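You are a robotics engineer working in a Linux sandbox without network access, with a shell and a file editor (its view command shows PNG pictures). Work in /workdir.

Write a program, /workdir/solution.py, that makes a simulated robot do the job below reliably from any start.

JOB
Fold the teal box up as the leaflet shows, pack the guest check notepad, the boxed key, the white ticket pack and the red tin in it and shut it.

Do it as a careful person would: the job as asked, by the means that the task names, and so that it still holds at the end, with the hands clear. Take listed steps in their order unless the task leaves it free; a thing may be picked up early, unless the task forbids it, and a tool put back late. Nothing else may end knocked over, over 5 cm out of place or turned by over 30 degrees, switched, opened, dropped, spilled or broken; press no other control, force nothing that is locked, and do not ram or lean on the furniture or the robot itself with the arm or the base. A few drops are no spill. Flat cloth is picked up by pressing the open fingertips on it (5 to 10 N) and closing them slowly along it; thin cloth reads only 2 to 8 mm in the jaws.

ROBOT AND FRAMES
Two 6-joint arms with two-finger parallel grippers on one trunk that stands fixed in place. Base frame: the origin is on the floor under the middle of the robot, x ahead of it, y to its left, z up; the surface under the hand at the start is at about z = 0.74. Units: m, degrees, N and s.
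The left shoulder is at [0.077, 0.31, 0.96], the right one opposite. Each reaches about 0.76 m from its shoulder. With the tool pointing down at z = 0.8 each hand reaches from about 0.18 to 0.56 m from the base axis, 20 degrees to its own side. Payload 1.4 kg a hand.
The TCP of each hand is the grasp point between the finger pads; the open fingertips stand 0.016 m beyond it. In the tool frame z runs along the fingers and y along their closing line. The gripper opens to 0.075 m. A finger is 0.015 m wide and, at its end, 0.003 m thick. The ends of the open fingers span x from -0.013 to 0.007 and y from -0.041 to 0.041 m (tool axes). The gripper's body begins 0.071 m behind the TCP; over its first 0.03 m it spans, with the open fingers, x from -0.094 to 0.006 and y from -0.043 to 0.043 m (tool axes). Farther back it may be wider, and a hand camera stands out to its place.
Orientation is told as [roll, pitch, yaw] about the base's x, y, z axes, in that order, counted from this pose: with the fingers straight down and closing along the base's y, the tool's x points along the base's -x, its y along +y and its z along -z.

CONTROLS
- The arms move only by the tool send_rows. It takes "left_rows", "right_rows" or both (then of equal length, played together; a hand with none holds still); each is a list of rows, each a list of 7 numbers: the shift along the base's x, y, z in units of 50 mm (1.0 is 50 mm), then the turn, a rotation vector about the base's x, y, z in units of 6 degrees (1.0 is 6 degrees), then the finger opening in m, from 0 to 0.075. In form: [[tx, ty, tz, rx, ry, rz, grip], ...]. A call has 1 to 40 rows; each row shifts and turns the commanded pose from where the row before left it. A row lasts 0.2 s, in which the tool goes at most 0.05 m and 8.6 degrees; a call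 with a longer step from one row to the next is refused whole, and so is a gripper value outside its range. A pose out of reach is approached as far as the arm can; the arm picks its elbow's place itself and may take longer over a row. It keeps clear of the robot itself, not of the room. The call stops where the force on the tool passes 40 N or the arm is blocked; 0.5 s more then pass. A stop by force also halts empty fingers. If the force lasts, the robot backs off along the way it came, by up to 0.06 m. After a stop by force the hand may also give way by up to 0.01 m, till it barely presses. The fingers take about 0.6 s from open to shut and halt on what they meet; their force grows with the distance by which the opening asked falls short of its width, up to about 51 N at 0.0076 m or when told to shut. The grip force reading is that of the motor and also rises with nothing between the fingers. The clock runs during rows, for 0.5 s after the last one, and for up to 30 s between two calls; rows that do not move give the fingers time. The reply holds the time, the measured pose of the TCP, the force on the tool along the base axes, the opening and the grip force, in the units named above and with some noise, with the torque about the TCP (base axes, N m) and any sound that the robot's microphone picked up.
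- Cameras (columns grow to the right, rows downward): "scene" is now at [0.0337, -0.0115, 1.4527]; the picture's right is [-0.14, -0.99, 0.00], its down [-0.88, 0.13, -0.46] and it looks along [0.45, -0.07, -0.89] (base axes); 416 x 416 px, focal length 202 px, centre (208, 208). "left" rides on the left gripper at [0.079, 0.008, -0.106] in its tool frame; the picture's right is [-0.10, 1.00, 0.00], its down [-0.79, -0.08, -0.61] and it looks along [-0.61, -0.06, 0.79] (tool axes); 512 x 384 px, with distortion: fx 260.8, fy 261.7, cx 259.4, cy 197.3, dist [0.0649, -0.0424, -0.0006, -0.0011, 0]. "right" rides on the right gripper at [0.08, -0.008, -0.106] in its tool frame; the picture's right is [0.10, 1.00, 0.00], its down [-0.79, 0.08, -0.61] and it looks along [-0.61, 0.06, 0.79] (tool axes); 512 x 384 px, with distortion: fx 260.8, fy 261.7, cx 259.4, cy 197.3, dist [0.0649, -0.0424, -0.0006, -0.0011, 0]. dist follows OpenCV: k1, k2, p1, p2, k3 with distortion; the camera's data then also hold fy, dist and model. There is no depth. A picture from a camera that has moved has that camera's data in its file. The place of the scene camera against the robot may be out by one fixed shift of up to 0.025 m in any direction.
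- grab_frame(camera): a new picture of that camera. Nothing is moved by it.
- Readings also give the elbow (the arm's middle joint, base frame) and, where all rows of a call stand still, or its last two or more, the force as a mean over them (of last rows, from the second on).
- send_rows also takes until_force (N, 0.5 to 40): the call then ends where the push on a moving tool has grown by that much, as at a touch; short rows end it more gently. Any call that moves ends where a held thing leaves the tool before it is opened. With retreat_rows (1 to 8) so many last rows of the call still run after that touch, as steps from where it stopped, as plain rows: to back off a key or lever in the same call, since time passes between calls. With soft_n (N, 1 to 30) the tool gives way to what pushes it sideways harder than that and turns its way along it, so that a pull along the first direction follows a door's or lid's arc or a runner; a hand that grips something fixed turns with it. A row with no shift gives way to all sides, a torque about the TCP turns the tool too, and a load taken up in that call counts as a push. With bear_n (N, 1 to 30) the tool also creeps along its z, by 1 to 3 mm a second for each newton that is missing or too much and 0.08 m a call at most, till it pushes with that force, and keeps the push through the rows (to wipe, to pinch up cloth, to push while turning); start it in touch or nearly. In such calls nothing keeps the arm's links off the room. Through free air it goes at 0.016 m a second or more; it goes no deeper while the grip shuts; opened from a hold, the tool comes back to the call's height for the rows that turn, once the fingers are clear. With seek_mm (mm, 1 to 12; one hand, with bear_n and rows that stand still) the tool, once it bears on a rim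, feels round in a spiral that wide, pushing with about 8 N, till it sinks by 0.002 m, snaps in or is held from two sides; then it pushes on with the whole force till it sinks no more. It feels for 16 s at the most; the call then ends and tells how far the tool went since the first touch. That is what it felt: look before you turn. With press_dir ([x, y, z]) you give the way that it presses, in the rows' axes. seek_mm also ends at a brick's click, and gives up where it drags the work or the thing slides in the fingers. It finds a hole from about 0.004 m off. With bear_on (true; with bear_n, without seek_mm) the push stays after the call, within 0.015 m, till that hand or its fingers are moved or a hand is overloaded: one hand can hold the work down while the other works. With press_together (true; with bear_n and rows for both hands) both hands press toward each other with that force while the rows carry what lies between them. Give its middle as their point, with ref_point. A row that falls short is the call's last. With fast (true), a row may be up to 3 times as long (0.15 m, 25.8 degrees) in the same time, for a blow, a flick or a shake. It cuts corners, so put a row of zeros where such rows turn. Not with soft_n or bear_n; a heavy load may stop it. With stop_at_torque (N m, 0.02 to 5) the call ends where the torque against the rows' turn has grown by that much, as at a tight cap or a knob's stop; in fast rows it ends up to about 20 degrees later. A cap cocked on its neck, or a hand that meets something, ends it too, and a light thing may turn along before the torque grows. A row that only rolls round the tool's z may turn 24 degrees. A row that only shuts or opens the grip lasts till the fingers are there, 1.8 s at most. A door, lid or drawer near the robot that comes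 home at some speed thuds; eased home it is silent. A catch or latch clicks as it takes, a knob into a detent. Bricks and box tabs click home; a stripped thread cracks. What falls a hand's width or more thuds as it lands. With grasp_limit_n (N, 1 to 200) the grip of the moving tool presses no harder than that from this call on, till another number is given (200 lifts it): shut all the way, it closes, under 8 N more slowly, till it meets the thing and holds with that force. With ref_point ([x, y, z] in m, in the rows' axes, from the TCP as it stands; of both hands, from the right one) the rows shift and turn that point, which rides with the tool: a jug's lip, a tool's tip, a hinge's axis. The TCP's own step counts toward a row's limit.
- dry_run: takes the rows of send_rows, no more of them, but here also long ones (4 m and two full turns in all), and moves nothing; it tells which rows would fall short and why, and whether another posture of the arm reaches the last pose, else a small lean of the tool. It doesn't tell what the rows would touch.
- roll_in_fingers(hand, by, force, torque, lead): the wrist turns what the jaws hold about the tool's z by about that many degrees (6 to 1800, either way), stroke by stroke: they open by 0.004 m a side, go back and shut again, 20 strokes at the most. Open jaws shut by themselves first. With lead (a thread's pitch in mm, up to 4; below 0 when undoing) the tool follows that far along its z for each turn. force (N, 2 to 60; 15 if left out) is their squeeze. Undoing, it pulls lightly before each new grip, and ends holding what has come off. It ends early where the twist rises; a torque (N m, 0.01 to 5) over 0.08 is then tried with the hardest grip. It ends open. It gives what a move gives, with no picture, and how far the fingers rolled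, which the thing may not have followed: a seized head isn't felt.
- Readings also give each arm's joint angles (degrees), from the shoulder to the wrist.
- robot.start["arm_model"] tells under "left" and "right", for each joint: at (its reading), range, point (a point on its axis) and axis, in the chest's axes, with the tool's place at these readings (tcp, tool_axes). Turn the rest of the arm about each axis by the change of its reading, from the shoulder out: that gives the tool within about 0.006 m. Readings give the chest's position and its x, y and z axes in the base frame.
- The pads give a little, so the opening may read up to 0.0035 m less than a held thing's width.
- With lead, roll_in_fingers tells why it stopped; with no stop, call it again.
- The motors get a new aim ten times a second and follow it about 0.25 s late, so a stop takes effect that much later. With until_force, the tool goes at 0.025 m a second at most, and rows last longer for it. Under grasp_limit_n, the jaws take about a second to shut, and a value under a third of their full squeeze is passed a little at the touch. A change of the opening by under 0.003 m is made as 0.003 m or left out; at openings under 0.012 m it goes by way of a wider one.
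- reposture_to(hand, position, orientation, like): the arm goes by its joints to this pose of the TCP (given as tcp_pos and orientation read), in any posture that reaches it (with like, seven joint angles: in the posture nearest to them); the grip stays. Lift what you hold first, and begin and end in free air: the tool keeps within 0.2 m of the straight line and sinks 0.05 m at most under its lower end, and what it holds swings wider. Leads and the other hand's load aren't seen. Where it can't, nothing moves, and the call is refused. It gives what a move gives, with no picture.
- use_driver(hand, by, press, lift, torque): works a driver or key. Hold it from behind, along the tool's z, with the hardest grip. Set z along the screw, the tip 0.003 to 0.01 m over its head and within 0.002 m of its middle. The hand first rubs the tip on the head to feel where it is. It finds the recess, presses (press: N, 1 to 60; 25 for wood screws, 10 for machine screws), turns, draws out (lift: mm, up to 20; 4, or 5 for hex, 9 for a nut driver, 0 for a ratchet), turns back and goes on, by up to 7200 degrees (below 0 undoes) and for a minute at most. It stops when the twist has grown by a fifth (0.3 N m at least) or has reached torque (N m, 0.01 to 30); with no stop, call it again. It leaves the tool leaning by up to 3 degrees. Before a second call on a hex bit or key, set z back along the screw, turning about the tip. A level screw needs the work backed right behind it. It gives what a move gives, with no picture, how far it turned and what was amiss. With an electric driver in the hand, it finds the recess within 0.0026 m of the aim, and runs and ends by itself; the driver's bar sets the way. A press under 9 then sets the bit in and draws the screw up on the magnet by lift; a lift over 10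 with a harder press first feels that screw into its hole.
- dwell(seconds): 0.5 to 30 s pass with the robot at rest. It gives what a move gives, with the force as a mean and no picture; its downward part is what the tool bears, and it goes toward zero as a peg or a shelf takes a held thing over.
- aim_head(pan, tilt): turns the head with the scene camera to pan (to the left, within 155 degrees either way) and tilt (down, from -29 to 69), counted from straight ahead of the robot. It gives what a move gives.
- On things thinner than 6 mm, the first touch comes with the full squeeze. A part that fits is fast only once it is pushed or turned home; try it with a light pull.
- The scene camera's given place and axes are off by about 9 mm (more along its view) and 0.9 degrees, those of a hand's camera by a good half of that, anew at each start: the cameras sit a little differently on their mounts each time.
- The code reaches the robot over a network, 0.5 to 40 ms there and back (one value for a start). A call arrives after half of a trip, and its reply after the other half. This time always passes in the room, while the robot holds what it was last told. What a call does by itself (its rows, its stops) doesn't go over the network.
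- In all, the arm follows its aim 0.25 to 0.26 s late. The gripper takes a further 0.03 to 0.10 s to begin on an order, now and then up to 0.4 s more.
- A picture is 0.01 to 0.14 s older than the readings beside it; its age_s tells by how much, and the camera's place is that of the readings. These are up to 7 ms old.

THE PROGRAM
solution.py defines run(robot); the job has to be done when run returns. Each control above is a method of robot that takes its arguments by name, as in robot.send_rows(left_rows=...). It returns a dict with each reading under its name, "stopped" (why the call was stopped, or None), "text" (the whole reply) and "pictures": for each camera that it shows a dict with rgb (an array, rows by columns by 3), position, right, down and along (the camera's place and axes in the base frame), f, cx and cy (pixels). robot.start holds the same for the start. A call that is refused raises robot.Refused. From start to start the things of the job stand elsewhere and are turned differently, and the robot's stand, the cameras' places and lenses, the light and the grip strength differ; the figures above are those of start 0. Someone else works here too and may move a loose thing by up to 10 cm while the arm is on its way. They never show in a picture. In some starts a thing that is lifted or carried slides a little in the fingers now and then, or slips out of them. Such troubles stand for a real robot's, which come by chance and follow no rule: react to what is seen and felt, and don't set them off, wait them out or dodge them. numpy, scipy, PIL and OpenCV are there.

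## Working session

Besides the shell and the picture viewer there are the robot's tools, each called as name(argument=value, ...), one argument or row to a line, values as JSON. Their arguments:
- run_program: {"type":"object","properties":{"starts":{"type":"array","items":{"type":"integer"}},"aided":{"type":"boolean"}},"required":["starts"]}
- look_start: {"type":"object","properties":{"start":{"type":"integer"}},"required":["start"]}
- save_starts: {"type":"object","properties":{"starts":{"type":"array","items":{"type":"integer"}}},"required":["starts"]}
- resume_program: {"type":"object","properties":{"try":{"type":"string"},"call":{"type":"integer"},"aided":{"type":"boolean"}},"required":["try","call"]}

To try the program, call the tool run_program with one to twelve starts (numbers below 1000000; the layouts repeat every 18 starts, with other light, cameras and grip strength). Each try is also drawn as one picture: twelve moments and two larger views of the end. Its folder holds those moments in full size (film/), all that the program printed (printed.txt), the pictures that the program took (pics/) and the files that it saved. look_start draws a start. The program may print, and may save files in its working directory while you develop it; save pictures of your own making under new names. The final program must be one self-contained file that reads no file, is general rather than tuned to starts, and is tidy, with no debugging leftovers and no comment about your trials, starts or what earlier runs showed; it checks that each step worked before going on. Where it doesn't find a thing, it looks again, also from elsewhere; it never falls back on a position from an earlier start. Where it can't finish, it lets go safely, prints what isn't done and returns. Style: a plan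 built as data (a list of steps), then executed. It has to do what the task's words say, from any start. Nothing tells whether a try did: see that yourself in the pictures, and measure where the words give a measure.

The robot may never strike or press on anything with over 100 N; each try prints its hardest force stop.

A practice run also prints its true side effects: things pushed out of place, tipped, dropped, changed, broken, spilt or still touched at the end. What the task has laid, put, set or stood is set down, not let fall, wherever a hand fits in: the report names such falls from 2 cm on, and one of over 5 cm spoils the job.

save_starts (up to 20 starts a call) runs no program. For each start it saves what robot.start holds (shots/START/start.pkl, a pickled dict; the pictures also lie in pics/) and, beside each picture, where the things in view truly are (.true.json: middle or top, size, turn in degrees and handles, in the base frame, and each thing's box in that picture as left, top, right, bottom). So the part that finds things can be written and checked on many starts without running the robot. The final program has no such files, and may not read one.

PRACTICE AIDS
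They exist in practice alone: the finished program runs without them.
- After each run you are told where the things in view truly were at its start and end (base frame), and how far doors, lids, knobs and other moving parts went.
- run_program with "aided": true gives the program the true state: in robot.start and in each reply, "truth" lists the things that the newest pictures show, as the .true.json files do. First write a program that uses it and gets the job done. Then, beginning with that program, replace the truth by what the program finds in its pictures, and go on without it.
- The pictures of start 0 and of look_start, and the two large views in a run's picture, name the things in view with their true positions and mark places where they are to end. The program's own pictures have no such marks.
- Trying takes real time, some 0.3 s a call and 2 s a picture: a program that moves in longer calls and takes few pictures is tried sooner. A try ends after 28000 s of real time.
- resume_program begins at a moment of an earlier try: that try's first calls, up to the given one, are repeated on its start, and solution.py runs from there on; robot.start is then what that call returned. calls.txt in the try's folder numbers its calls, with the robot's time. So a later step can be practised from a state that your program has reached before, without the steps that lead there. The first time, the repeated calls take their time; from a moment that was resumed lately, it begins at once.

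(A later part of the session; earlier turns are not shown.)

```bash
cd /workdir && cat src/fold.py
```

```text
SIDES = ('side-', 'side+')
EARS = ('front ear+', 'back ear+', 'back ear-', 'front ear-')
HEEL = np.array([-.06, 0, -.055])

# For each kind of panel: where along its crease it may be taken, and how far the hand leans over with it.
# The flap is left well short of square, since its spring against the front wall is what keeps the lid shut.
FOLDS = {'side': ((0, -.02, .02), 32), 'inner': ((0, -.015, .015, -.034, .034), 0),
         'wing': ((.215, .205, .225), 32), 'flap': ((0, .02, -.02, .04), 16)}
PIN = np.array([-.033, CARD / 2])
SWEEP = [(0, .056), (0, .05), (8, .046), (16, .042), (24, .038), (30, .033), (35, .028), (38, .023), (38, .018)]


def set_after(bend):
    """The angle that a crease springs back to after it was held bent that far."""
    return .635 * bend - 6.3


def panel_ways(box, name, pry_lean, also=lambda s: []):
    places, lean = FOLDS[name.rstrip('+-')]
    others = rim_points(box, [n for n in NAMES if name not in carried_by(n)], .012)
    for along, slant, flip in itertools.product(places, (0, -15, 15, -30, 30), (1, -1)):
        s = Stance(box, name, along, slant, flip)
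        wide = [s.pose(-2, (.025, 0)), s.pose(pry_lean, (-.01, 0), -OPEN / 2), s.pose(0, (.025, .07))]
        narrow = [s.pose(lean, polar(.035, 90 + lean)), s.pose(0, (0, .11))]
        if lean > 20:
            wide.append(s.pose(0, PIN, -OPEN / 2))
            narrow.append(s.pose(SWEEP[-1][0], PIN, -SWEEP[-1][1] / 2))
        room = min(clear_of(others, wide, OPEN), clear_of(others, narrow, .018))
        yield Way(s, 'right', wide + narrow + also(s), abs(slant) / 3 + 30 * abs(along - places[0]), room,
                  [s.point((-.012, 0)), s.point((.063, 0))])


def pry(job, s, most, tilt):
    """Bends a flat panel up a little: one fingertip holds the card down, the other lifts the panel by its cut edge.
    Tells whether the edge stayed on the fingertip for long enough."""
    rig, inside = job.rig, .012
    wide = min(OPEN, s.length + inside + .009)
    place, lean = np.array([-inside, CARD / 2]), -1.0
    for _ in range(3):
        job.right([s.pose(lean, (place[0], .012), -wide / 2)], wide)
        job.right([s.pose(lean, (place[0], 0), -wide / 2)], step=.006, rest=1)
        job.right([s.pressing(21, lean, place, -wide / 2)], step=.02)
        trace(job, s, 'press')
        miss = s.tip(rig, -wide / 2)[0] + inside
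        if abs(miss) < .0035:
            break
        place[0] -= .8 * miss
    for _ in range(4):
        on_outer = np.dot(rig.torque('right'), s.K[:3, 1]) < 0
        if not on_outer and s.lean(rig) < tilt:
            break
        lean += .5 if on_outer else -.7
        job.right([s.pressing(21, lean, place, -wide / 2)])
    job.right([s.pressing(21, lean, place, -wide / 2 + .001)], 0, grasp_limit_n=13, rest=3)
    trace(job, s, 'pinch')
    gap, caught = rig.gap('right'), []
    place = (s.tip(rig, -gap / 2)[0], CARD / 2)
    for limit, leans in ((12, range(2, 19, 4)), (11, range(22, most + 1, 4))):
        job.right([s.pressing(21, lean, place, -gap / 2) for lean in leans], grasp_limit_n=limit)
        trace(job, s, 'leant')
        caught.append(rig.gap('right') > s.length - .008)
    easing = [s.pressing(force, share * most, place, -OPEN / 2) for force, share in ((10, .8), (5, .6), (2, .4), (0, .2))]
    job.right(easing + [s.pose(0, (-inside, z), -OPEN / 2) for z in (.01, .06)], OPEN, rest=1)
    return caught[0]


def hover(job, s):
    job.rig.travel({'right': s.pose(0, (.025, .07))}, grip={'right': OPEN}, height=TABLE + .14, rest=2)
    job.observe('right')
    s.anchor(job.box)


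def lift_edge(job, s, lean):
    """Pries a panel till its edge stays clear of the table."""
    for tilt in (.2, -.4, .6, -.8, .2, -.4):
        hover(job, s)
        if pry(job, s, lean, tilt):
            return job.expect({s.name: 13})
    raise Failed(f'the {s.name} would not come off the table')


def climb(job, s):
    """Shuts the jaws on a panel that stands up a little, rising with it till it is upright between them."""
    start = job.box.angles[s.name]
    depth = s.length * np.sin(np.radians(min(start + 2, 22))) + .001
    stages = [(gap, np.degrees(np.arctan2(depth, gap))) for gap in (s.length - .008, .036, .028, .021, .015, .009, 0)]
    path, gaps = zip(*[(s.pressing(6 * (start < 30), 0, polar(s.length, angle) - (0, depth), gap / 2), gap)
                       for gap, angle in stages if angle > min(start, 85) - 8])
    if start < 30:
        job.right([s.pose(-1, (-.010, .01), -OPEN / 2)], step=.02)
        job.right([s.pressing(5, -1, (-.010, CARD / 2), -OPEN / 2)], step=.008, rest=1)
    else:
        out, up = polar(s.length, start)
        job.right([s.pose(0, (out / 2, z)) for z in (.07, up - depth)], out + .028, step=.02, rest=1)
    job.right(path[:1], gaps[0], grasp_limit_n=200, rest=2)
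    job.right(path[1:] or path, gaps[1:] or gaps, rest=1)
    for limit in (45, 200):
        job.right(gap=0, grasp_limit_n=limit)
    trace(job, s, 'climbed', True)
    return job.holds_card() and s.tip(job.rig)[1] > s.length / 2


def take_panel(job, s, pry_lean):
    """Ends with the panel upright between the jaws."""
    for attempt in range(4):
        if job.box.angles[s.name] < (30 if attempt else 10):
            lift_edge(job, s, pry_lean)
        for _ in range(2):
            hover(job, s)
            if climb(job, s):
                return
            job.right([s.pose(0, (.025, .06))], OPEN, rest=2)
    raise Failed(f'the fingers did not get hold of the {s.name}')


def bend(job, s, lean, seconds):
    """Leans over with the panel in the jaws, holds it there a while, and lets it spring back."""
    x, radius = s.tip(job.rig)
    s.K = s.K @ frame(None, [x, 0, 0])
    job.right([s.pressing(6, tilt, polar(radius, 90 + tilt)) for tilt in np.linspace(0, lean, 6)[1:]], rest=2)
    job.rig.call('dwell', seconds=seconds)
    trace(job, s, 'held', True)
    job.right([s.pose(tilt, polar(radius, 90 + tilt)) for tilt in np.linspace(lean, 0, 5)[1:]])
    job.right([s.pose(0, polar(radius, angle)) for angle in (86, 80)], .03, rest=1)
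    job.right([s.pose(0, (.01, .08))], rest=2)


def overbend(job, s):
    """One fingertip pins the card down while the other sweeps the panel over, so far that it springs back to square."""
    leans, gaps = zip(*SWEEP)
    job.right([s.pose(0, PIN + (0, up), -OPEN / 2) for up in (.07, .01)], OPEN, step=.025)
    job.right([s.pose(0, PIN, -OPEN / 2)], step=.006, rest=1)
    path = [s.pressing(14, lean, PIN, -gap / 2) for lean, gap in ((-1, OPEN), (0, .065), *SWEEP)]
    job.right(path[:1], step=.02, rest=1)
    trace(job, s, 'pinned')
    job.right(path[1:], (.065, *gaps), turn=8.4, rest=2, grasp_limit_n=200)
    job.rig.call('dwell', seconds=8)
    trace(job, s, 'swept', True)
    job.right(path[-2:2:-1], gaps[-2:0:-1], turn=8.4)
    job.right([s.pose(0, PIN + (0, up), -gaps[1] / 2) for up in (0, .01, .09)], step=.025, rest=2)


def fold_panel(job, name):
    """Folds up a side, a wing or the flap."""
    _, lean = FOLDS[name.rstrip('+-')]
    bent = set_after(90 + lean)
    wanted = 89 if lean > 20 else bent
    if job.box.angles[name] > wanted - 12:
        return
    if any(job.box.angles[side] > 60 for side in SIDES):
        arrange(job, panel_ways(job.box, name, 30))
    job.rig.park('left')
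    s = job.choose(panel_ways(job.box, name, 30), f'the {name}')
    if job.box.angles[name] < 55:
        take_panel(job, s, 30)
        job.expect({name: bent}, {name: bent - 25}, {name: 15})
        bend(job, s, lean, 8 if wanted == bent else 1)
    hover(job, s)
    if wanted > bent and job.box.angles[name] >= 55:
        job.expect({name: wanted}, {name: wanted - 22})
        overbend(job, s)
        job.observe('right')
    if job.box.angles[name] <= wanted - 12:
        raise Failed(f'the {name} did not stay up')


def fold_sides(job):
    """Folds up the side that is easier to get at; that is then the handle by which the box is laid ready for the other."""
    first, second = sorted(SIDES, key=lambda n: -job.box.angles[n] - max(job.merit(way)[0] for way in panel_ways(job.box, n, 30)))
    fold_panel(job, first)
    turn_lid_left(job)
    fold_panel(job, second)


def loosen_inner_wall(job):
    """Lifts the inner wall's edge off the table while no ears stand in the hand's way."""
    if job.box.angles['inner'] < 10:
        arrange(job, panel_ways(job.box, 'inner', 42))
        lift_edge(job, job.choose(panel_ways(job.box, 'inner', 42), 'the inner wall'), 42)


def hold_ways(box):
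    for x, pitch, spin in itertools.product((-.03, .03), (30, 40, 20), (-90, -60, 60, 90)):
        point = apply(box.T, [x, .26, CARD])
        T = tip_pose(leaning('left', point, pitch, 0, spin), point)
        yield Way(T, 'left', [T], abs(pitch - 30) / 5 + abs(abs(spin) - 90) / 30 + (x > 0), rests=[point])


def hold_down(job):
    """The left hand pins the lid to the table, unless it does so already."""
    rig = job.rig
    if rig.pose('left')[2, 3] > TABLE + .03 or rig.force('left')[2] < 8:
        T = job.choose(hold_ways(job.box), 'the lid')
        rig.travel({'left': shifted(T, .015 * EZ)}, grip={'left': 0}, height=TABLE + .10)
        rig.move({'left': [T]}, step=.006)
        rig.move({'left': [loaded('left', T, -18 * EZ)]}, step=.02, rest=1)


def ear_pose(box, name, angle, flip, up=0.0):
    K = crease_frame(box, name, np.sign(PANELS[name][3][0, 0]) * (HX + .033 + up))
    out, top = K[:3, :3] @ rot(EY, -angle) @ EX, K[:3, 1] * np.sign(K[2, 1])
    return tip_pose(axes(-top, flip * out), K[:3, 3] + out * (.035 + .004 * flip))


def ear_ways(box, name):
    return [Way(flip, 'right', [ear_pose(box, name, a, flip, up) for a in (0, 45, 90, 140) for up in (0, .07)]) for flip in (1, -1)]


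def fold_ear(job, name, most=140):
    rig, wanted = job.rig, set_after(most)
    flip = job.choose(ear_ways(job.box, name), f'the {name}')
    start = job.box.angles[name]

    def poses(angles, up=0.0):
        return [ear_pose(job.box, name, angle, flip, up) for angle in angles]

    rig.travel({'right': poses([start], .06)[0]}, grip={'right': .04}, height=TABLE + .10, rest=2)
    job.observe('right')
    job.right(poses([start], .06) + poses([start]), step=.03, rest=1)
    job.right(gap=0, grasp_limit_n=200, rest=2)
    if not job.holds_card():
        raise Failed(f'the {name} is not between the fingers')
    job.expect({name: wanted}, {name: 45}, {name: 10})
    job.right(poses(np.linspace(start, most, 19)[1:]), turn=8.4, rest=1)
    rig.call('dwell', seconds=8)
    job.right(poses(np.linspace(most, wanted, 9)[1:]), turn=8.4, rest=1)
    job.right(gap=.025, rest=1)
    job.right(poses([wanted], .07), rest=2)
    job.observe('right')
    if job.box.angles[name] < 60:
        raise Failed(f'the {name} did not stay turned in')


def fold_ears(job):
    ears = [name for name in EARS if job.box.angles[name] < 60]
    arrange(job, hold_ways(job.box), *(ear_ways(job.box, name) for name in ears))
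    hold_down(job)
    for name in ears:
        fold_ear(job, name)


def on_inner(front, inner, radius):
    """The place that far up the inner wall, with both walls' angles counted from the table."""
    return polar(WALL + .0044, front) + polar(radius, inner)


def raise_ways(box):
    def raised(s):
        return [Stance(box, 'front', s.along, s.slant, s.flip).pose(55, on_inner(88, 145, .038))]

    return panel_ways(box, 'inner', 22, raised)


def raise_front(job):
    """Pulls the front wall upright by the inner wall; both spring back half way."""
    s = job.choose(raise_ways(job.box), 'the inner wall')
    take_panel(job, s, 22)
    radius = s.tip(job.rig)[1]
    s = Stance(job.box, 'front', s.along, s.slant, s.flip)
    job.expect({'front': 42, 'top': 8, 'inner': 40}, {'front': 20}, {'front': 0, 'top': 0})
    way = [(5, 92), (15, 100), (30, 112), (45, 124), (60, 134), (75, 141), (88, 145)]
    job.right([s.pressing(polar(-3, f) + polar(f / 70, f + 90), w - 90, on_inner(f, w, radius)) for f, w in way], rest=2)
    job.rig.call('dwell', seconds=4)
    trace(job, s, 'raised', True)
    job.right([s.pose(w - 90, on_inner(f, w, radius)) for f, w in ((70, 122), (50, 100))])
    job.right(gap=.025, rest=1)
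    job.right([s.pose(10, on_inner(50, 100, .075)), s.pose(0, (.03, .15))], rest=2)
    job.observe('right')
    if job.box.angles['front'] < 28:
        raise Failed('the front wall did not come up')


def ridge_stance(box, flip):
    """The jaws astride the front wall, so slanted that the heel of the hand comes down on its ridge."""
    return Stance(box, 'front', .05 * flip, 25 * flip, flip)


def ridge_ways(box):
    return [Way(flip, 'right', [ridge_stance(box, flip).pose(0, (0, z)) for z in (0, .09)], flip > 0) for flip in (1, -1)]


def roll_ways(box):
    for way in ridge_ways(box):
        s = Stance(box, 'front', .01 * way.how, 0, way.how)
        yield Way(s, 'right', [*way.poses, s.pose(-35, (.07, .09)), s.pose(-45, (-.015, .06)), s.pose(0, (0, .02))], way.cost)


def roll_inner(job, s):
    """Pushes the front wall up against the ears and wipes the inner wall over them, till the double wall is between the jaws."""
    front, inner, gap = job.box.angles['front'], sum(job.box.angles[n] for n in ('front', 'top', 'inner')), .045

    def pushing(share, clear):
        f, w = front + share * (88 - front), inner + share * (148 - inner)
        return s.pose(-35, on_inner(f, w, .030) + polar(clear, w - 90), -gap / 2)

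    job.rig.travel({'right': shifted(pushing(0, .018), .02 * EZ)}, grip={'right': gap})
    job.right([pushing(0, .018)], step=.025)
    job.right([pushing(share, .004) for share in np.linspace(0, 1, 5)], step=.012, rest=1)
    trace(job, s, 'up', True)
    for angle, radius, force in ((160, .033, 1), (180, .036, 2), (200, .039, 3), (220, .042, 5), (235, .044, 6), (250, .045, 6), (260, .046, 5), (270, .047, 4)):
        tip = np.array([-.002, WALL + .003]) + polar(radius, angle) + polar(.002, angle - 90)
        lean, place, gap = s.spanning(tip, (.0015, min(.046, tip[1])))
        job.right([s.pressing((-1, -force), lean, place)], gap if angle < 270 else 0, step=.01, rest=1, grasp_limit_n=200)
    trace(job, s, 'rolled', True)


def press_ridge(job, s, x, inward, force, lean=0, height=.018):
    place = np.array([x, .058]) - polar(.058 - height, 90 + lean)
    job.right([s.pressing((-inward, -force), lean, place, spot=HEEL)], step=.01, turn=5, rest=2)
    trace(job, s, f'heel {force}', True)


def lock_inner(job, s):
    """Flattens the ridge with the heel of the hand, squeezes the double wall and presses it down till its tabs click."""
    rig = job.rig
    x, clicks = s.tip(rig)[0], rig.clicks
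    job.right([s.pose(0, (x, .028))], .020, rest=1)
    s = ridge_stance(job.box, s.flip)
    press_ridge(job, s, x + .002, 0, 0, -3, .03)
    for force in (25, 28, 30):
        press_ridge(job, s, x + .002, 0, 12, -3)
        press_ridge(job, s, x + .002, 6, force, -3)
        press_ridge(job, s, x, 0, 0, 0, .022)
        for limit in (12, 8):
            job.right(gap=0, grasp_limit_n=limit, rest=2)
        for inward, down in ((0, 8), (0, 15), (0, 28), (6, 30)):
            press_ridge(job, s, x, inward, down)
        job.right(gap=0, grasp_limit_n=200, rest=2)
        job.right([s.pose(0, (x, .03))], .02, rest=2)
        if rig.clicks >= clicks + 2:
            break
    job.right([s.pose(0, (-.002, z)) for z in (.045, .06, .09)], OPEN, step=.02, rest=2)


def fold_front(job):
    """Front wall up, inner wall rolled over the ears and clicked into the floor."""
    rig = job.rig
    if job.box.angles['front'] > 80:
        return
    arrange(job, hold_ways(job.box), raise_ways(job.box), roll_ways(job.box))
    hold_down(job)
    if job.box.angles['front'] < 28:
        raise_front(job)
    s = job.choose(roll_ways(job.box), 'the front wall')
    job.expect({}, {'front': 55, 'top': 45, 'inner': 65})
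    roll_inner(job, s)
    clicks = rig.clicks
    lock_inner(job, s)
    locked, sprung = {'front': 90, 'top': 88, 'inner': 92, 'front ear-': 90, 'front ear+': 90}, {'front': 55, 'top': 45, 'inner': 65}
    job.expect(*((locked, sprung) if rig.clicks > clicks else (sprung, locked)))
    job.observe('right')
    if job.box.angles['front'] < 80:
        raise Failed('the inner wall did not click home')


def tipped(box, angle):
    return box.T @ about(-EX, (0, HY, CARD / 2), angle) @ inv(box.T)


def tip_ways(box):
    lid = rim_points(box, ('lid', 'flap', 'wing-', 'wing+'))
    for slant, flip, most in itertools.product((0, -15, 15), (1, -1), (85, 75)):
        s = Stance(box, 'front', 0, slant, flip)
        T = s.pose(0, (-.002, .032))
        poses = [tipped(box, angle) @ T for angle in np.linspace(0, most, 5)]
        yield Way((s, most), 'right', poses + [shifted(T, .06 * EZ)], (85 - most) / 3 + abs(slant) / 5, clear_of(lid, poses, .006),
                  [apply(box.T, (x, HY, 0)) for x in (-.05, .05)])


def fold_back(job):
    """Creases the back wall by tipping the tray over toward the lid, which the table holds back."""
    rig = job.rig
    if job.box.angles['back'] > 18:
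        return
    arrange(job, tip_ways(job.box))
    s, most = job.choose(tip_ways(job.box), 'the front wall')
    rig.travel({'right': s.pose(0, (-.002, .09))}, grip={'right': .035}, height=TABLE + .12, rest=1)
    job.observe('right')
    s.anchor(job.box)
    job.right([s.pose(0, (-.002, z)) for z in (.09, .032)], step=.03, rest=1)
    job.right(gap=0, grasp_limit_n=200, rest=2)
    if not job.holds_card(.003, .009):
        raise Failed('the front wall is not between the fingers')
    T = rig.pose('right')
    path = [tipped(job.box, angle) @ T for angle in np.linspace(0, most, 13)]
    job.expect({'back': .55 * most - 14}, {'back': 0})
    for k in range(1, 13, 3):
        job.right([loaded('right', P, -1.5 * EZ) for P in path[k:k + 3]], step=.02, rest=1)
        trace(job, s, 'tipping', True)
    rig.call('dwell', seconds=10)
    trace(job, s, 'tipped', True)
    job.right(path[-2::-1], step=.02, rest=1)
    trace(job, s, 'back', True)
    job.right(gap=.03, rest=2)
    job.right([shifted(T, .06 * EZ)])
    rig.park('right')
    job.observe()
    if job.box.angles['back'] < 18:
        raise Failed('the back wall did not come up')


def seat_ridge(job):
    """Presses the front wall's ridge down again, which tipping the tray works up a little."""
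    arrange(job, ridge_ways(job.box))
    flip = job.choose(ridge_ways(job.box), 'the front wall')
    job.rig.travel({'right': ridge_stance(job.box, flip).pose(0, (-.002, .08))}, grip={'right': .03}, height=TABLE + .19, rest=1)
    job.observe('right')
    s = ridge_stance(job.box, flip)
    for force, height in ((0, .07), (0, .032), (8, .018), (15, .018), (25, .018), (0, .032)):
        press_ridge(job, s, -.002, 0, force, 0, height)
    job.right([s.pose(0, (-.002, .09))], .04, rest=1)
    job.rig.park('right')
    job.observe()
```

```bash
cd /workdir && cat src/job.py src/rig.py
```

```text
HERE = np.eye(4)[None]
SPAN = {'side': WALL, 'front': WALL, 'inner': INNER_Y - INNER_END, 'wing': WING_X - LID_X, 'flap': FLAP_END - LID_END}


def crease_frame(box, name, along=0.0):
    """Axes on a crease: x the way its panel points when flat, y along the crease, z off the panel it hangs on."""
    parent, point, axis, _ = PANELS[name]
    return box.frames[parent] @ frame(np.column_stack([np.cross(EZ, axis), -axis, EZ]), point + along * np.abs(axis))


def polar(radius, degrees):
    return radius * np.array([np.cos(np.radians(degrees)), np.sin(np.radians(degrees))])


class Stance:
    """The right hand over a crease, its jaws closing across it. Places are (outward, up) from the crease;
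    side tells how far outward of the jaws' middle the fingertip lies that is meant."""

    def __init__(self, box, name, along, slant, flip):
        self.name, self.along, self.slant, self.flip = name, along, slant, flip
        self.length = SPAN[name.rstrip('+-')]
        self.anchor(box)

    def anchor(self, box):
        self.K = crease_frame(box, self.name, self.along)

    def point(self, place):
        return apply(self.K, [place[0], 0, place[1]])

    def pose(self, lean, place, side=0.0):
        R = self.K[:3, :3] @ rot(EY, -lean) @ rot(EX, self.slant) @ axes(-EZ, self.flip * EY)
        return tip_pose(R, self.point(place), self.flip * side)

    def pressing(self, force, lean, place, side=0.0, spot=None):
        outward, up = (0, -force) if np.isscalar(force) else force
        spot = (0, self.flip * side, TIP) if spot is None else spot
        return loaded('right', self.pose(lean, place, side), self.K[:3, :3] @ [outward, 0, up], spot)

    def spanning(self, inner, outer):
        """Lean, place and opening that put the two fingertips at these places."""
        apart = np.subtract(outer, inner)
        return np.degrees(np.arctan2(apart[1], apart[0])), inner + apart / 2, min(np.linalg.norm(apart), OPEN)

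    def tip(self, rig, side=0.0):
        return apply(inv(self.K) @ rig.pose('right'), [0, self.flip * side, TIP])[::2]

    def lean(self, rig):
        return self.spanning(self.tip(rig), self.tip(rig, .01))[0]


class Way:
    """One way of doing something: the hand, the poses that decide it, how awkward it is, how far the hand
    keeps off the card, and the points that it presses on, of which the first has to have the table under it."""

    def __init__(self, how, hand, poses, cost=0.0, room=np.inf, rests=()):
        self.how, self.hand, self.cost, self.room = how, hand, cost, room
        self.poses, self.rests = np.array(poses), np.array(rests)


class Job:
    """The robot, and what it knows of the box and the things."""

    def __init__(self, robot):
        self.rig = Rig(robot)
        self.box, self.doubts = None, []
        self.mats, self.things = {}, {}

    def right(self, path=(), gap=None, **options):
        """A move of the right hand alone."""
        return self.rig.move({'right': path} if len(path) else {}, None if gap is None else {'right': gap}, **options)

    def holds_card(self, least=.0005, most=.004):
        return least < self.rig.gap('right') < most

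    def expect(self, angles, *doubts):
        """Notes how the creases should stand after what comes next, and how they may stand instead."""
        self.box, self.doubts = self.box.bent(angles), doubts

    def observe(self, *cameras):
        """Finds the box again from the head and from these hands, and settles the doubts about its creases."""
        views = [self.rig.look(camera) for camera in ('scene', *cameras)]
        loose = set().union(*self.doubts)
        sigma = {n: 8 if n in loose else 3 if abs(angle) > 3 else .5 for n, angle in self.box.angles.items()}

        def fitted(start):
            return fit_box(views, start, (.015, .015, .0015, .4, .4, 5), sigma, (20, 14, 10, 7, 5, 4, 3, 3))[:2]

        states = [self.box.bent(angles) for angles in ({}, *self.doubts)]
        for turn, span in ((12, .05), (45, .15)):
            starts = [self.box] + [place_by_outline(views[0], state, range(-turn, turn + 1, 3), span)[0] for state in (states[0], states[-1])]
            near, _ = max(map(fitted, starts), key=lambda fit: fit[1])
            fits = [fitted(state.at(near.T)) for state in states]
            best = int(np.argmax([share + .03 * (k == 0) for k, (_, share) in enumerate(fits)]))
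            box, share = fits[best]
            note('observe', self, cameras, fits, best)
            if share > .42:
                seen = {n: box.angles[n] for n in loose} if best else {}
                self.box, self.doubts = self.box.bent(seen).at(level(*box.T[:2, 3], yaw_of(box.T))), ()
                return
        raise Failed('the box does not look as it should')

    def merit(self, way, moves=HERE):
        """How good a way is after each of these moves of what it works on. It is far below zero where it cannot be done."""
        poses = moves[:, None] @ way.poses
        room, cost = np.minimum(self.rig.room(way.hand, poses).min(1), way.room), way.cost
        if len(way.rests):
            rests = apply_all(moves, way.rests)
            inset = 1000 * self.rig.table.inset(rests)
            room, cost = np.minimum(room, inset[:, 0]), cost + 4 * (inset.min(1) < 0) + 8 * (self.off_things(rests).min(1) < .02)
        stretch = np.maximum(60 - inverse(way.hand, poses)[..., 2].min(1), 0)
        return np.minimum(room, 12) - cost - stretch / 5 - 100 * (room < 0)

    def choose(self, ways, what):
        way = max(ways, key=lambda way: self.merit(way)[0], default=None)
        note('choose', self, what, way)
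        if way is None or self.merit(way)[0] < -50:
            raise Failed(f'no hand gets at {what}')
        return way.how

    def places(self, yaws):
        """Places for the box on the free part of the table."""
        front = self.rig.table.front
        places = np.array([level(x, y, yaw) for x in np.arange(front + .06, front + .28, .015)
                           for y in np.arange(-.46, -.15, .02) for yaw in yaws])
        return places[self.lying_room(places) > 0]

    def rims_at(self, places):
        return apply_all(places @ inv(self.box.T), rim_points(self.box)[::3])

    def lying_room(self, places):
        """By how many millimetres the box would keep off the obstacles at these places, and far enough on the table."""
        table = self.rig.table
        floor = apply_all(places @ inv(self.box.T), self.box.corners('floor'))
        return 1000 * np.minimum(table.clearance(self.rims_at(places)).min(1) - .008, table.inset(floor).min(1) + .04)

    def loose_things(self):
        """The things that are not in the box."""
        return {name: T for name, T in self.things.items() if not inside(self.box, T)}

    def off_things(self, points):
        """How far points keep from the loose things."""
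        table = self.rig.table
        return table.read(table.distance([footprint(name, T) for name, T in self.loose_things().items()]), points)


def slide_path(start, goal):
    """The box's places on a straight slide. It turns so that its lid never points away from the robot."""
    first, last = ((yaw_of(T) + 80) % 360 - 80 for T in (start, goal))
    count = int(max(abs(last - first) / 8, np.linalg.norm(goal[:3, 3] - start[:3, 3]) / .03)) + 2
    return np.array([level(x, y, yaw) for x, y, yaw in np.linspace([*start[:2, 3], first], [*goal[:2, 3], last], count)])


def handle_ways(box):
    for name, slant, flip in itertools.product(('side-', 'side+'), (0, 15, -15), (1, -1)):
        if box.angles[name] > 60:
            s = Stance(box, name, 0, slant, flip)
            yield Way(s, 'right', [s.pose(0, (0, .03)), s.pose(0, (0, .11))], abs(slant) / 5)


def slide(job, goal):
    """Takes the box by a side wall and slides it to a place, or as far toward it as one grip allows."""
    rig, path = job.rig, slide_path(job.box.T, goal)
    rig.park('left')
    clear_away(job, path)
    moves = path @ inv(job.box.T)
    merits = {way: np.minimum.accumulate(job.merit(way, moves)) for way in handle_ways(job.box)}
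    count = max((np.sum(merit > -50) for merit in merits.values()), default=0)
    if count < 2:
        raise Failed('no hand gets at a wall to slide the box by')
    way = max(merits, key=lambda way: merits[way][count - 1])
    note('slide', job, way, path[count - 1])
    rig.travel({'right': way.poses[1]}, grip={'right': .04}, height=TABLE + .19, rest=1)
    job.observe('right')
    way.how.anchor(job.box)
    job.right([way.how.pose(0, (0, .03))], step=.025, rest=1)
    job.right(gap=0, grasp_limit_n=200, rest=2)
    if not job.holds_card():
        raise Failed('the side wall is not between the fingers')
    job.right(moves[1:count] @ way.poses[0], step=.015, turn=4, rest=2)
    job.box = job.box.at(path[count - 1])
    job.right(gap=.035, rest=1)
    job.right([moves[count - 1] @ way.poses[1]], rest=2)
    job.observe('right')


def arrange(job, *needs):
    """Sees to it that the box lies where each need, a list of ways, can be met well, with no thing in the way."""
    origin, needs = inv(job.box.T), [[way for way in need if way.room > 0] for need in needs]

    def worth(places):
        merit = np.min([np.max([job.merit(way, places @ origin) for way in need], 0) for need in needs], 0)
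        crowded = job.off_things(job.rims_at(places)).min(1) < .015
        return np.minimum(merit, 9) + np.clip(job.lying_room(places), -20, 15) / 5 - 5 * crowded

    places = job.places(range(-30, 46, 5))
    worths = worth(places)
    for _ in range(5):
        moves = inv(job.box.T) @ places
        gains = worths - worth(job.box.T[None]) - 2.5 - 8 * np.linalg.norm(moves[:, :2, 3], axis=1) - np.arccos(np.clip(moves[:, 0, 0], -1, 1))
        note('arrange', job, worth(job.box.T[None]), worths, gains, places)
        if gains.max() < 0:
            break
        slide(job, places[gains.argmax()])
    clear_away(job, [job.box.T])


def turn_lid_left(job):
    """A box that lies with its lid to the right is first turned crosswise, with the lid toward the robot."""
    for _ in range(3):
        if abs(yaw_of(job.box.T)) < 105:
            return
        places = job.places([90])
        rooms = [min(job.lying_room(slide_path(job.box.T, place)[2:]).min(), 15) for place in places]
        inset = job.rig.table.inset(places[:, :3, 3])
        slide(job, places[np.argmax(rooms - 100 * abs(inset - .14) - 40 * abs(places[:, 1, 3] + .28))])
    raise Failed('the box would not turn round')


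class Failed(Exception):
    """A step that did not come off."""


class Rig:
    """The two arms and the cameras. Its poses are real ones: the motors' readings put right by the calibration."""

    def __init__(self, robot):
        self.robot = robot
        self.reply = robot.start
        self.table, self.head, self.clicks = None, None, 0
        self.forget_calibration()
        self.aim = {h: self.read_pose(h) for h in HANDS}
        self.grip = {h: float(np.clip(self.gap(h), 0, OPEN)) for h in HANDS}

    def forget_calibration(self):
        self.offsets = {h: np.zeros(6) for h in HANDS}
        self.mounts = {camera: np.eye(4) for camera in (*HANDS, 'scene')}

    def call(self, control, **arguments):
        try:
            self.reply = {**self.reply, 'stopped': None, 'heard': '', **getattr(self.robot, control)(**arguments)}
        except self.robot.Refused as refusal:
            raise Failed(f'{control} was refused: {refusal}') from None
        self.clicks += str(self.reply['heard']).count('click')
        return self.reply

    def gap(self, hand):
        return self.reply[hand + '_finger_gap']

    def force(self, hand):
        return np.array(self.reply[hand + '_contact_force'])

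    def torque(self, hand):
        return np.array(self.reply[hand + '_wrist_torque'])

    def read_pose(self, hand):
        R = Rot.from_euler('xyz', self.reply[hand + '_orientation'], degrees=True).as_matrix()
        return frame(R @ DOWN, self.reply[hand + '_tcp_pos'])

    def to_real(self, hand, T):
        return forward(hand, inverse(hand, T) + self.offsets[hand])

    def to_motor(self, hand, T):
        """The pose to ask the motors for, held within their range."""
        return forward(hand, np.clip(inverse(hand, T) - self.offsets[hand], *(Q_RANGE + (.5, -.5)).T))

    def pose(self, hand):
        return self.to_real(hand, self.read_pose(hand))

    def target(self, hand):
        return self.to_real(hand, self.aim[hand])

    def joints(self, hand):
        return inverse(hand, self.pose(hand))

    def room(self, hand, poses, spare=0.0):
        """By how many degrees poses keep within the arm's range, or by how many millimetres off what stands on the table."""
        room = joint_room(hand, poses, self.offsets[hand], spare)
        if self.table is None:
            return room
        return np.minimum(room, 1000 * self.table.clearance(apply_all(poses, HAND_OUTLINE)).min(-1))

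    def rows_to(self, stations, step, turn):
        """Cuts the way from the hands' aims through the stations into pieces of one row each."""
        last, rows = {h: self.aim[h] for h in stations[0]}, []
        for station in stations:
            length = max(max(np.linalg.norm(T[:3, 3] - last[h][:3, 3]) / step, np.linalg.norm(turn_between(last[h], T)) / turn)
                         for h, (T, _) in station.items())
            pieces = max(int(np.ceil(length - 1e-6)), 1)
            rows += [{h: (blend(last[h], T, (k + 1) / pieces), gap) for h, (T, gap) in station.items()} for k in range(pieces)]
            last = {h: T for h, (T, _) in station.items()}
        return rows

    def send(self, rows, options):
        """Plays rows. Gives the number of the one in which they were stopped, or None."""
        arguments = {}
        for h in rows[0]:
            poses = [self.aim[h]] + [row[h][0] for row in rows]
            arguments[h + '_rows'] = [np.r_[(B - A)[:3, 3] / .05, turn_between(A, B) / 6, row[h][1]].tolist()
                                      for A, B, row in zip(poses, poses[1:], rows)]
        reply = self.call('send_rows', **arguments, **options)
        done = len(rows)
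        if reply['stopped']:
            done = min(int(re.search(r'row (\d+)|$', reply['stopped'])[1] or done), done)
        for h, (T, gap) in rows[done - 1].items():
            self.aim[h], self.grip[h] = T, gap
        if reply['stopped']:
            self.aim = {h: self.read_pose(h) for h in HANDS}
        for h in rows[0]:
            if reply['stopped'] or f'{h} hand out of reach' in reply['text']:
                self.take_up(h, self.read_pose(h))
        self.reply['stopped'] = reply['stopped']
        return done - 1 if reply['stopped'] else None

    def take_up(self, hand, T):
        """Rows only tell changes, and after a stop it is not known what they start from: this sets the hand's aim outright."""
        self.aim[hand] = T
        with contextlib.suppress(Failed):
            self.call('reposture_to', hand=hand, position=T[:3, 3].tolist(), like=self.reply[hand + '_joint angles'],
                      orientation=Rot.from_matrix(T[:3, :3] @ DOWN).as_euler('xyz', degrees=True).tolist())

    def move(self, paths, grip=None, step=0.04, turn=7.0, rest=0, **options):
        """Takes the hands through lists of poses, in step with each other. Tells whether they got to the end.

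        A hand's grip is one opening, or one for each of its poses."""
        hands, count = {*paths, *(grip or {})}, max(map(len, paths.values()), default=1)
        ways = {h: [self.to_motor(h, T) for T in paths.get(h, ())] or [self.aim[h]] for h in HANDS}
        gaps = {h: np.broadcast_to({**self.grip, **(grip or {})}[h], count) for h in HANDS}
        stations = [{h: (ways[h][min(i, len(ways[h]) - 1)], float(gaps[h][i])) for h in HANDS} for i in range(count)]
        rows = self.rows_to(stations + stations[-1:] * rest, step, turn)
        while rows:
            stop = self.send([{h: row[h] for h in hands} for row in rows[:40]], options)
            if stop is None:
                rows = rows[40:]
            elif 'left the tool' in self.reply['stopped']:
                hands, rows = HANDS, self.rows_to(rows[min(stop + 1, len(rows) - 1):], step, turn)
            else:
                return False
        return True

    def route(self, hand, T, height):
        """A way through free air: ease off whatever the hand presses on, straight up to a height, over by the joints, straight down."""
        pressing = np.linalg.norm((self.target(hand) - self.pose(hand))[:3, 3]) > .015
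        start = self.pose(hand) if pressing else self.target(hand)
        height = min(height, max(start[2, 3], T[2, 3])) if np.linalg.norm((T - start)[:2, 3]) < .04 else height
        up, down = ([shifted(end, EZ * rise) for rise in np.linspace(0, most, int(np.ceil(most / .045)) + 1)]
                    for end in (start, T) for most in [max(height - end[2, 3], 0)])
        a, b = (np.clip(inverse(hand, way[-1]), *Q_RANGE.T) for way in (up, down))
        count = int(max(np.abs(b - a).max() / 7, np.linalg.norm(down[-1][:3, 3] - up[-1][:3, 3]) / .035)) + 1
        s = np.linspace(0, 1, count + 1)[1:, None]

        def over(reach_first):
            share = s + reach_first * s * (1 - s) * (-1, 1, 1, 1, -1, -1)
            return [shifted(P, EZ * max(height - P[2, 3], 0)) for q in a + (b - a) * share for P in [forward(hand, q)]]

        best = max(map(over, (0, 1, -1)), key=lambda way: self.room(hand, np.array(way[:-1])).min(initial=20) if count > 1 else 0)
        return [start] * 3 * int(pressing) + up[1:] + best[:-1] + down[::-1]

    def travel(self, targets, height=TABLE + .13, **options):
        if not self.move({h: self.route(h, T, height) for h, T in targets.items()}, step=.048, turn=8.4, **options):
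            raise Failed(f"an arm was stopped on its way: {self.reply['stopped']}")

    def park_pose(self, hand):
        return frame(rot(EZ, 30 * SIDE[hand]) @ DOWN, [.24, .45 * SIDE[hand], 1.0])

    def park(self, *hands):
        away = [h for h in hands if np.linalg.norm((self.target(h) - self.park_pose(h))[:3, 3]) > .03]
        if away:
            self.travel({h: self.park_pose(h) for h in away}, height=TABLE + .19)

    def aim_head(self, pan, tilt):
        if self.head != (pan, tilt):
            self.call('aim_head', pan=pan, tilt=tilt)
            self.head = (pan, tilt)

    def look(self, camera):
        view = View(self.call('grab_frame', camera=camera)['pictures'][camera])
        view.camera, view.told = camera, view.T
        view.tool = self.read_pose(camera) if camera in HANDS else None
        view.T = self.camera_pose(view)
        for hand in HANDS:
            parts = arm_parts(hand, self.joints(hand), self.gap(hand))
            view.hide(parts[:FINGER_PARTS + 1] if hand == camera else parts, 4 if camera == 'scene' else 7)
        return view

    def camera_pose(self, view):
        if view.tool is None:
            return view.told @ self.mounts['scene']
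        return self.to_real(view.camera, view.tool) @ inv(view.tool) @ view.told @ self.mounts[view.camera]
```

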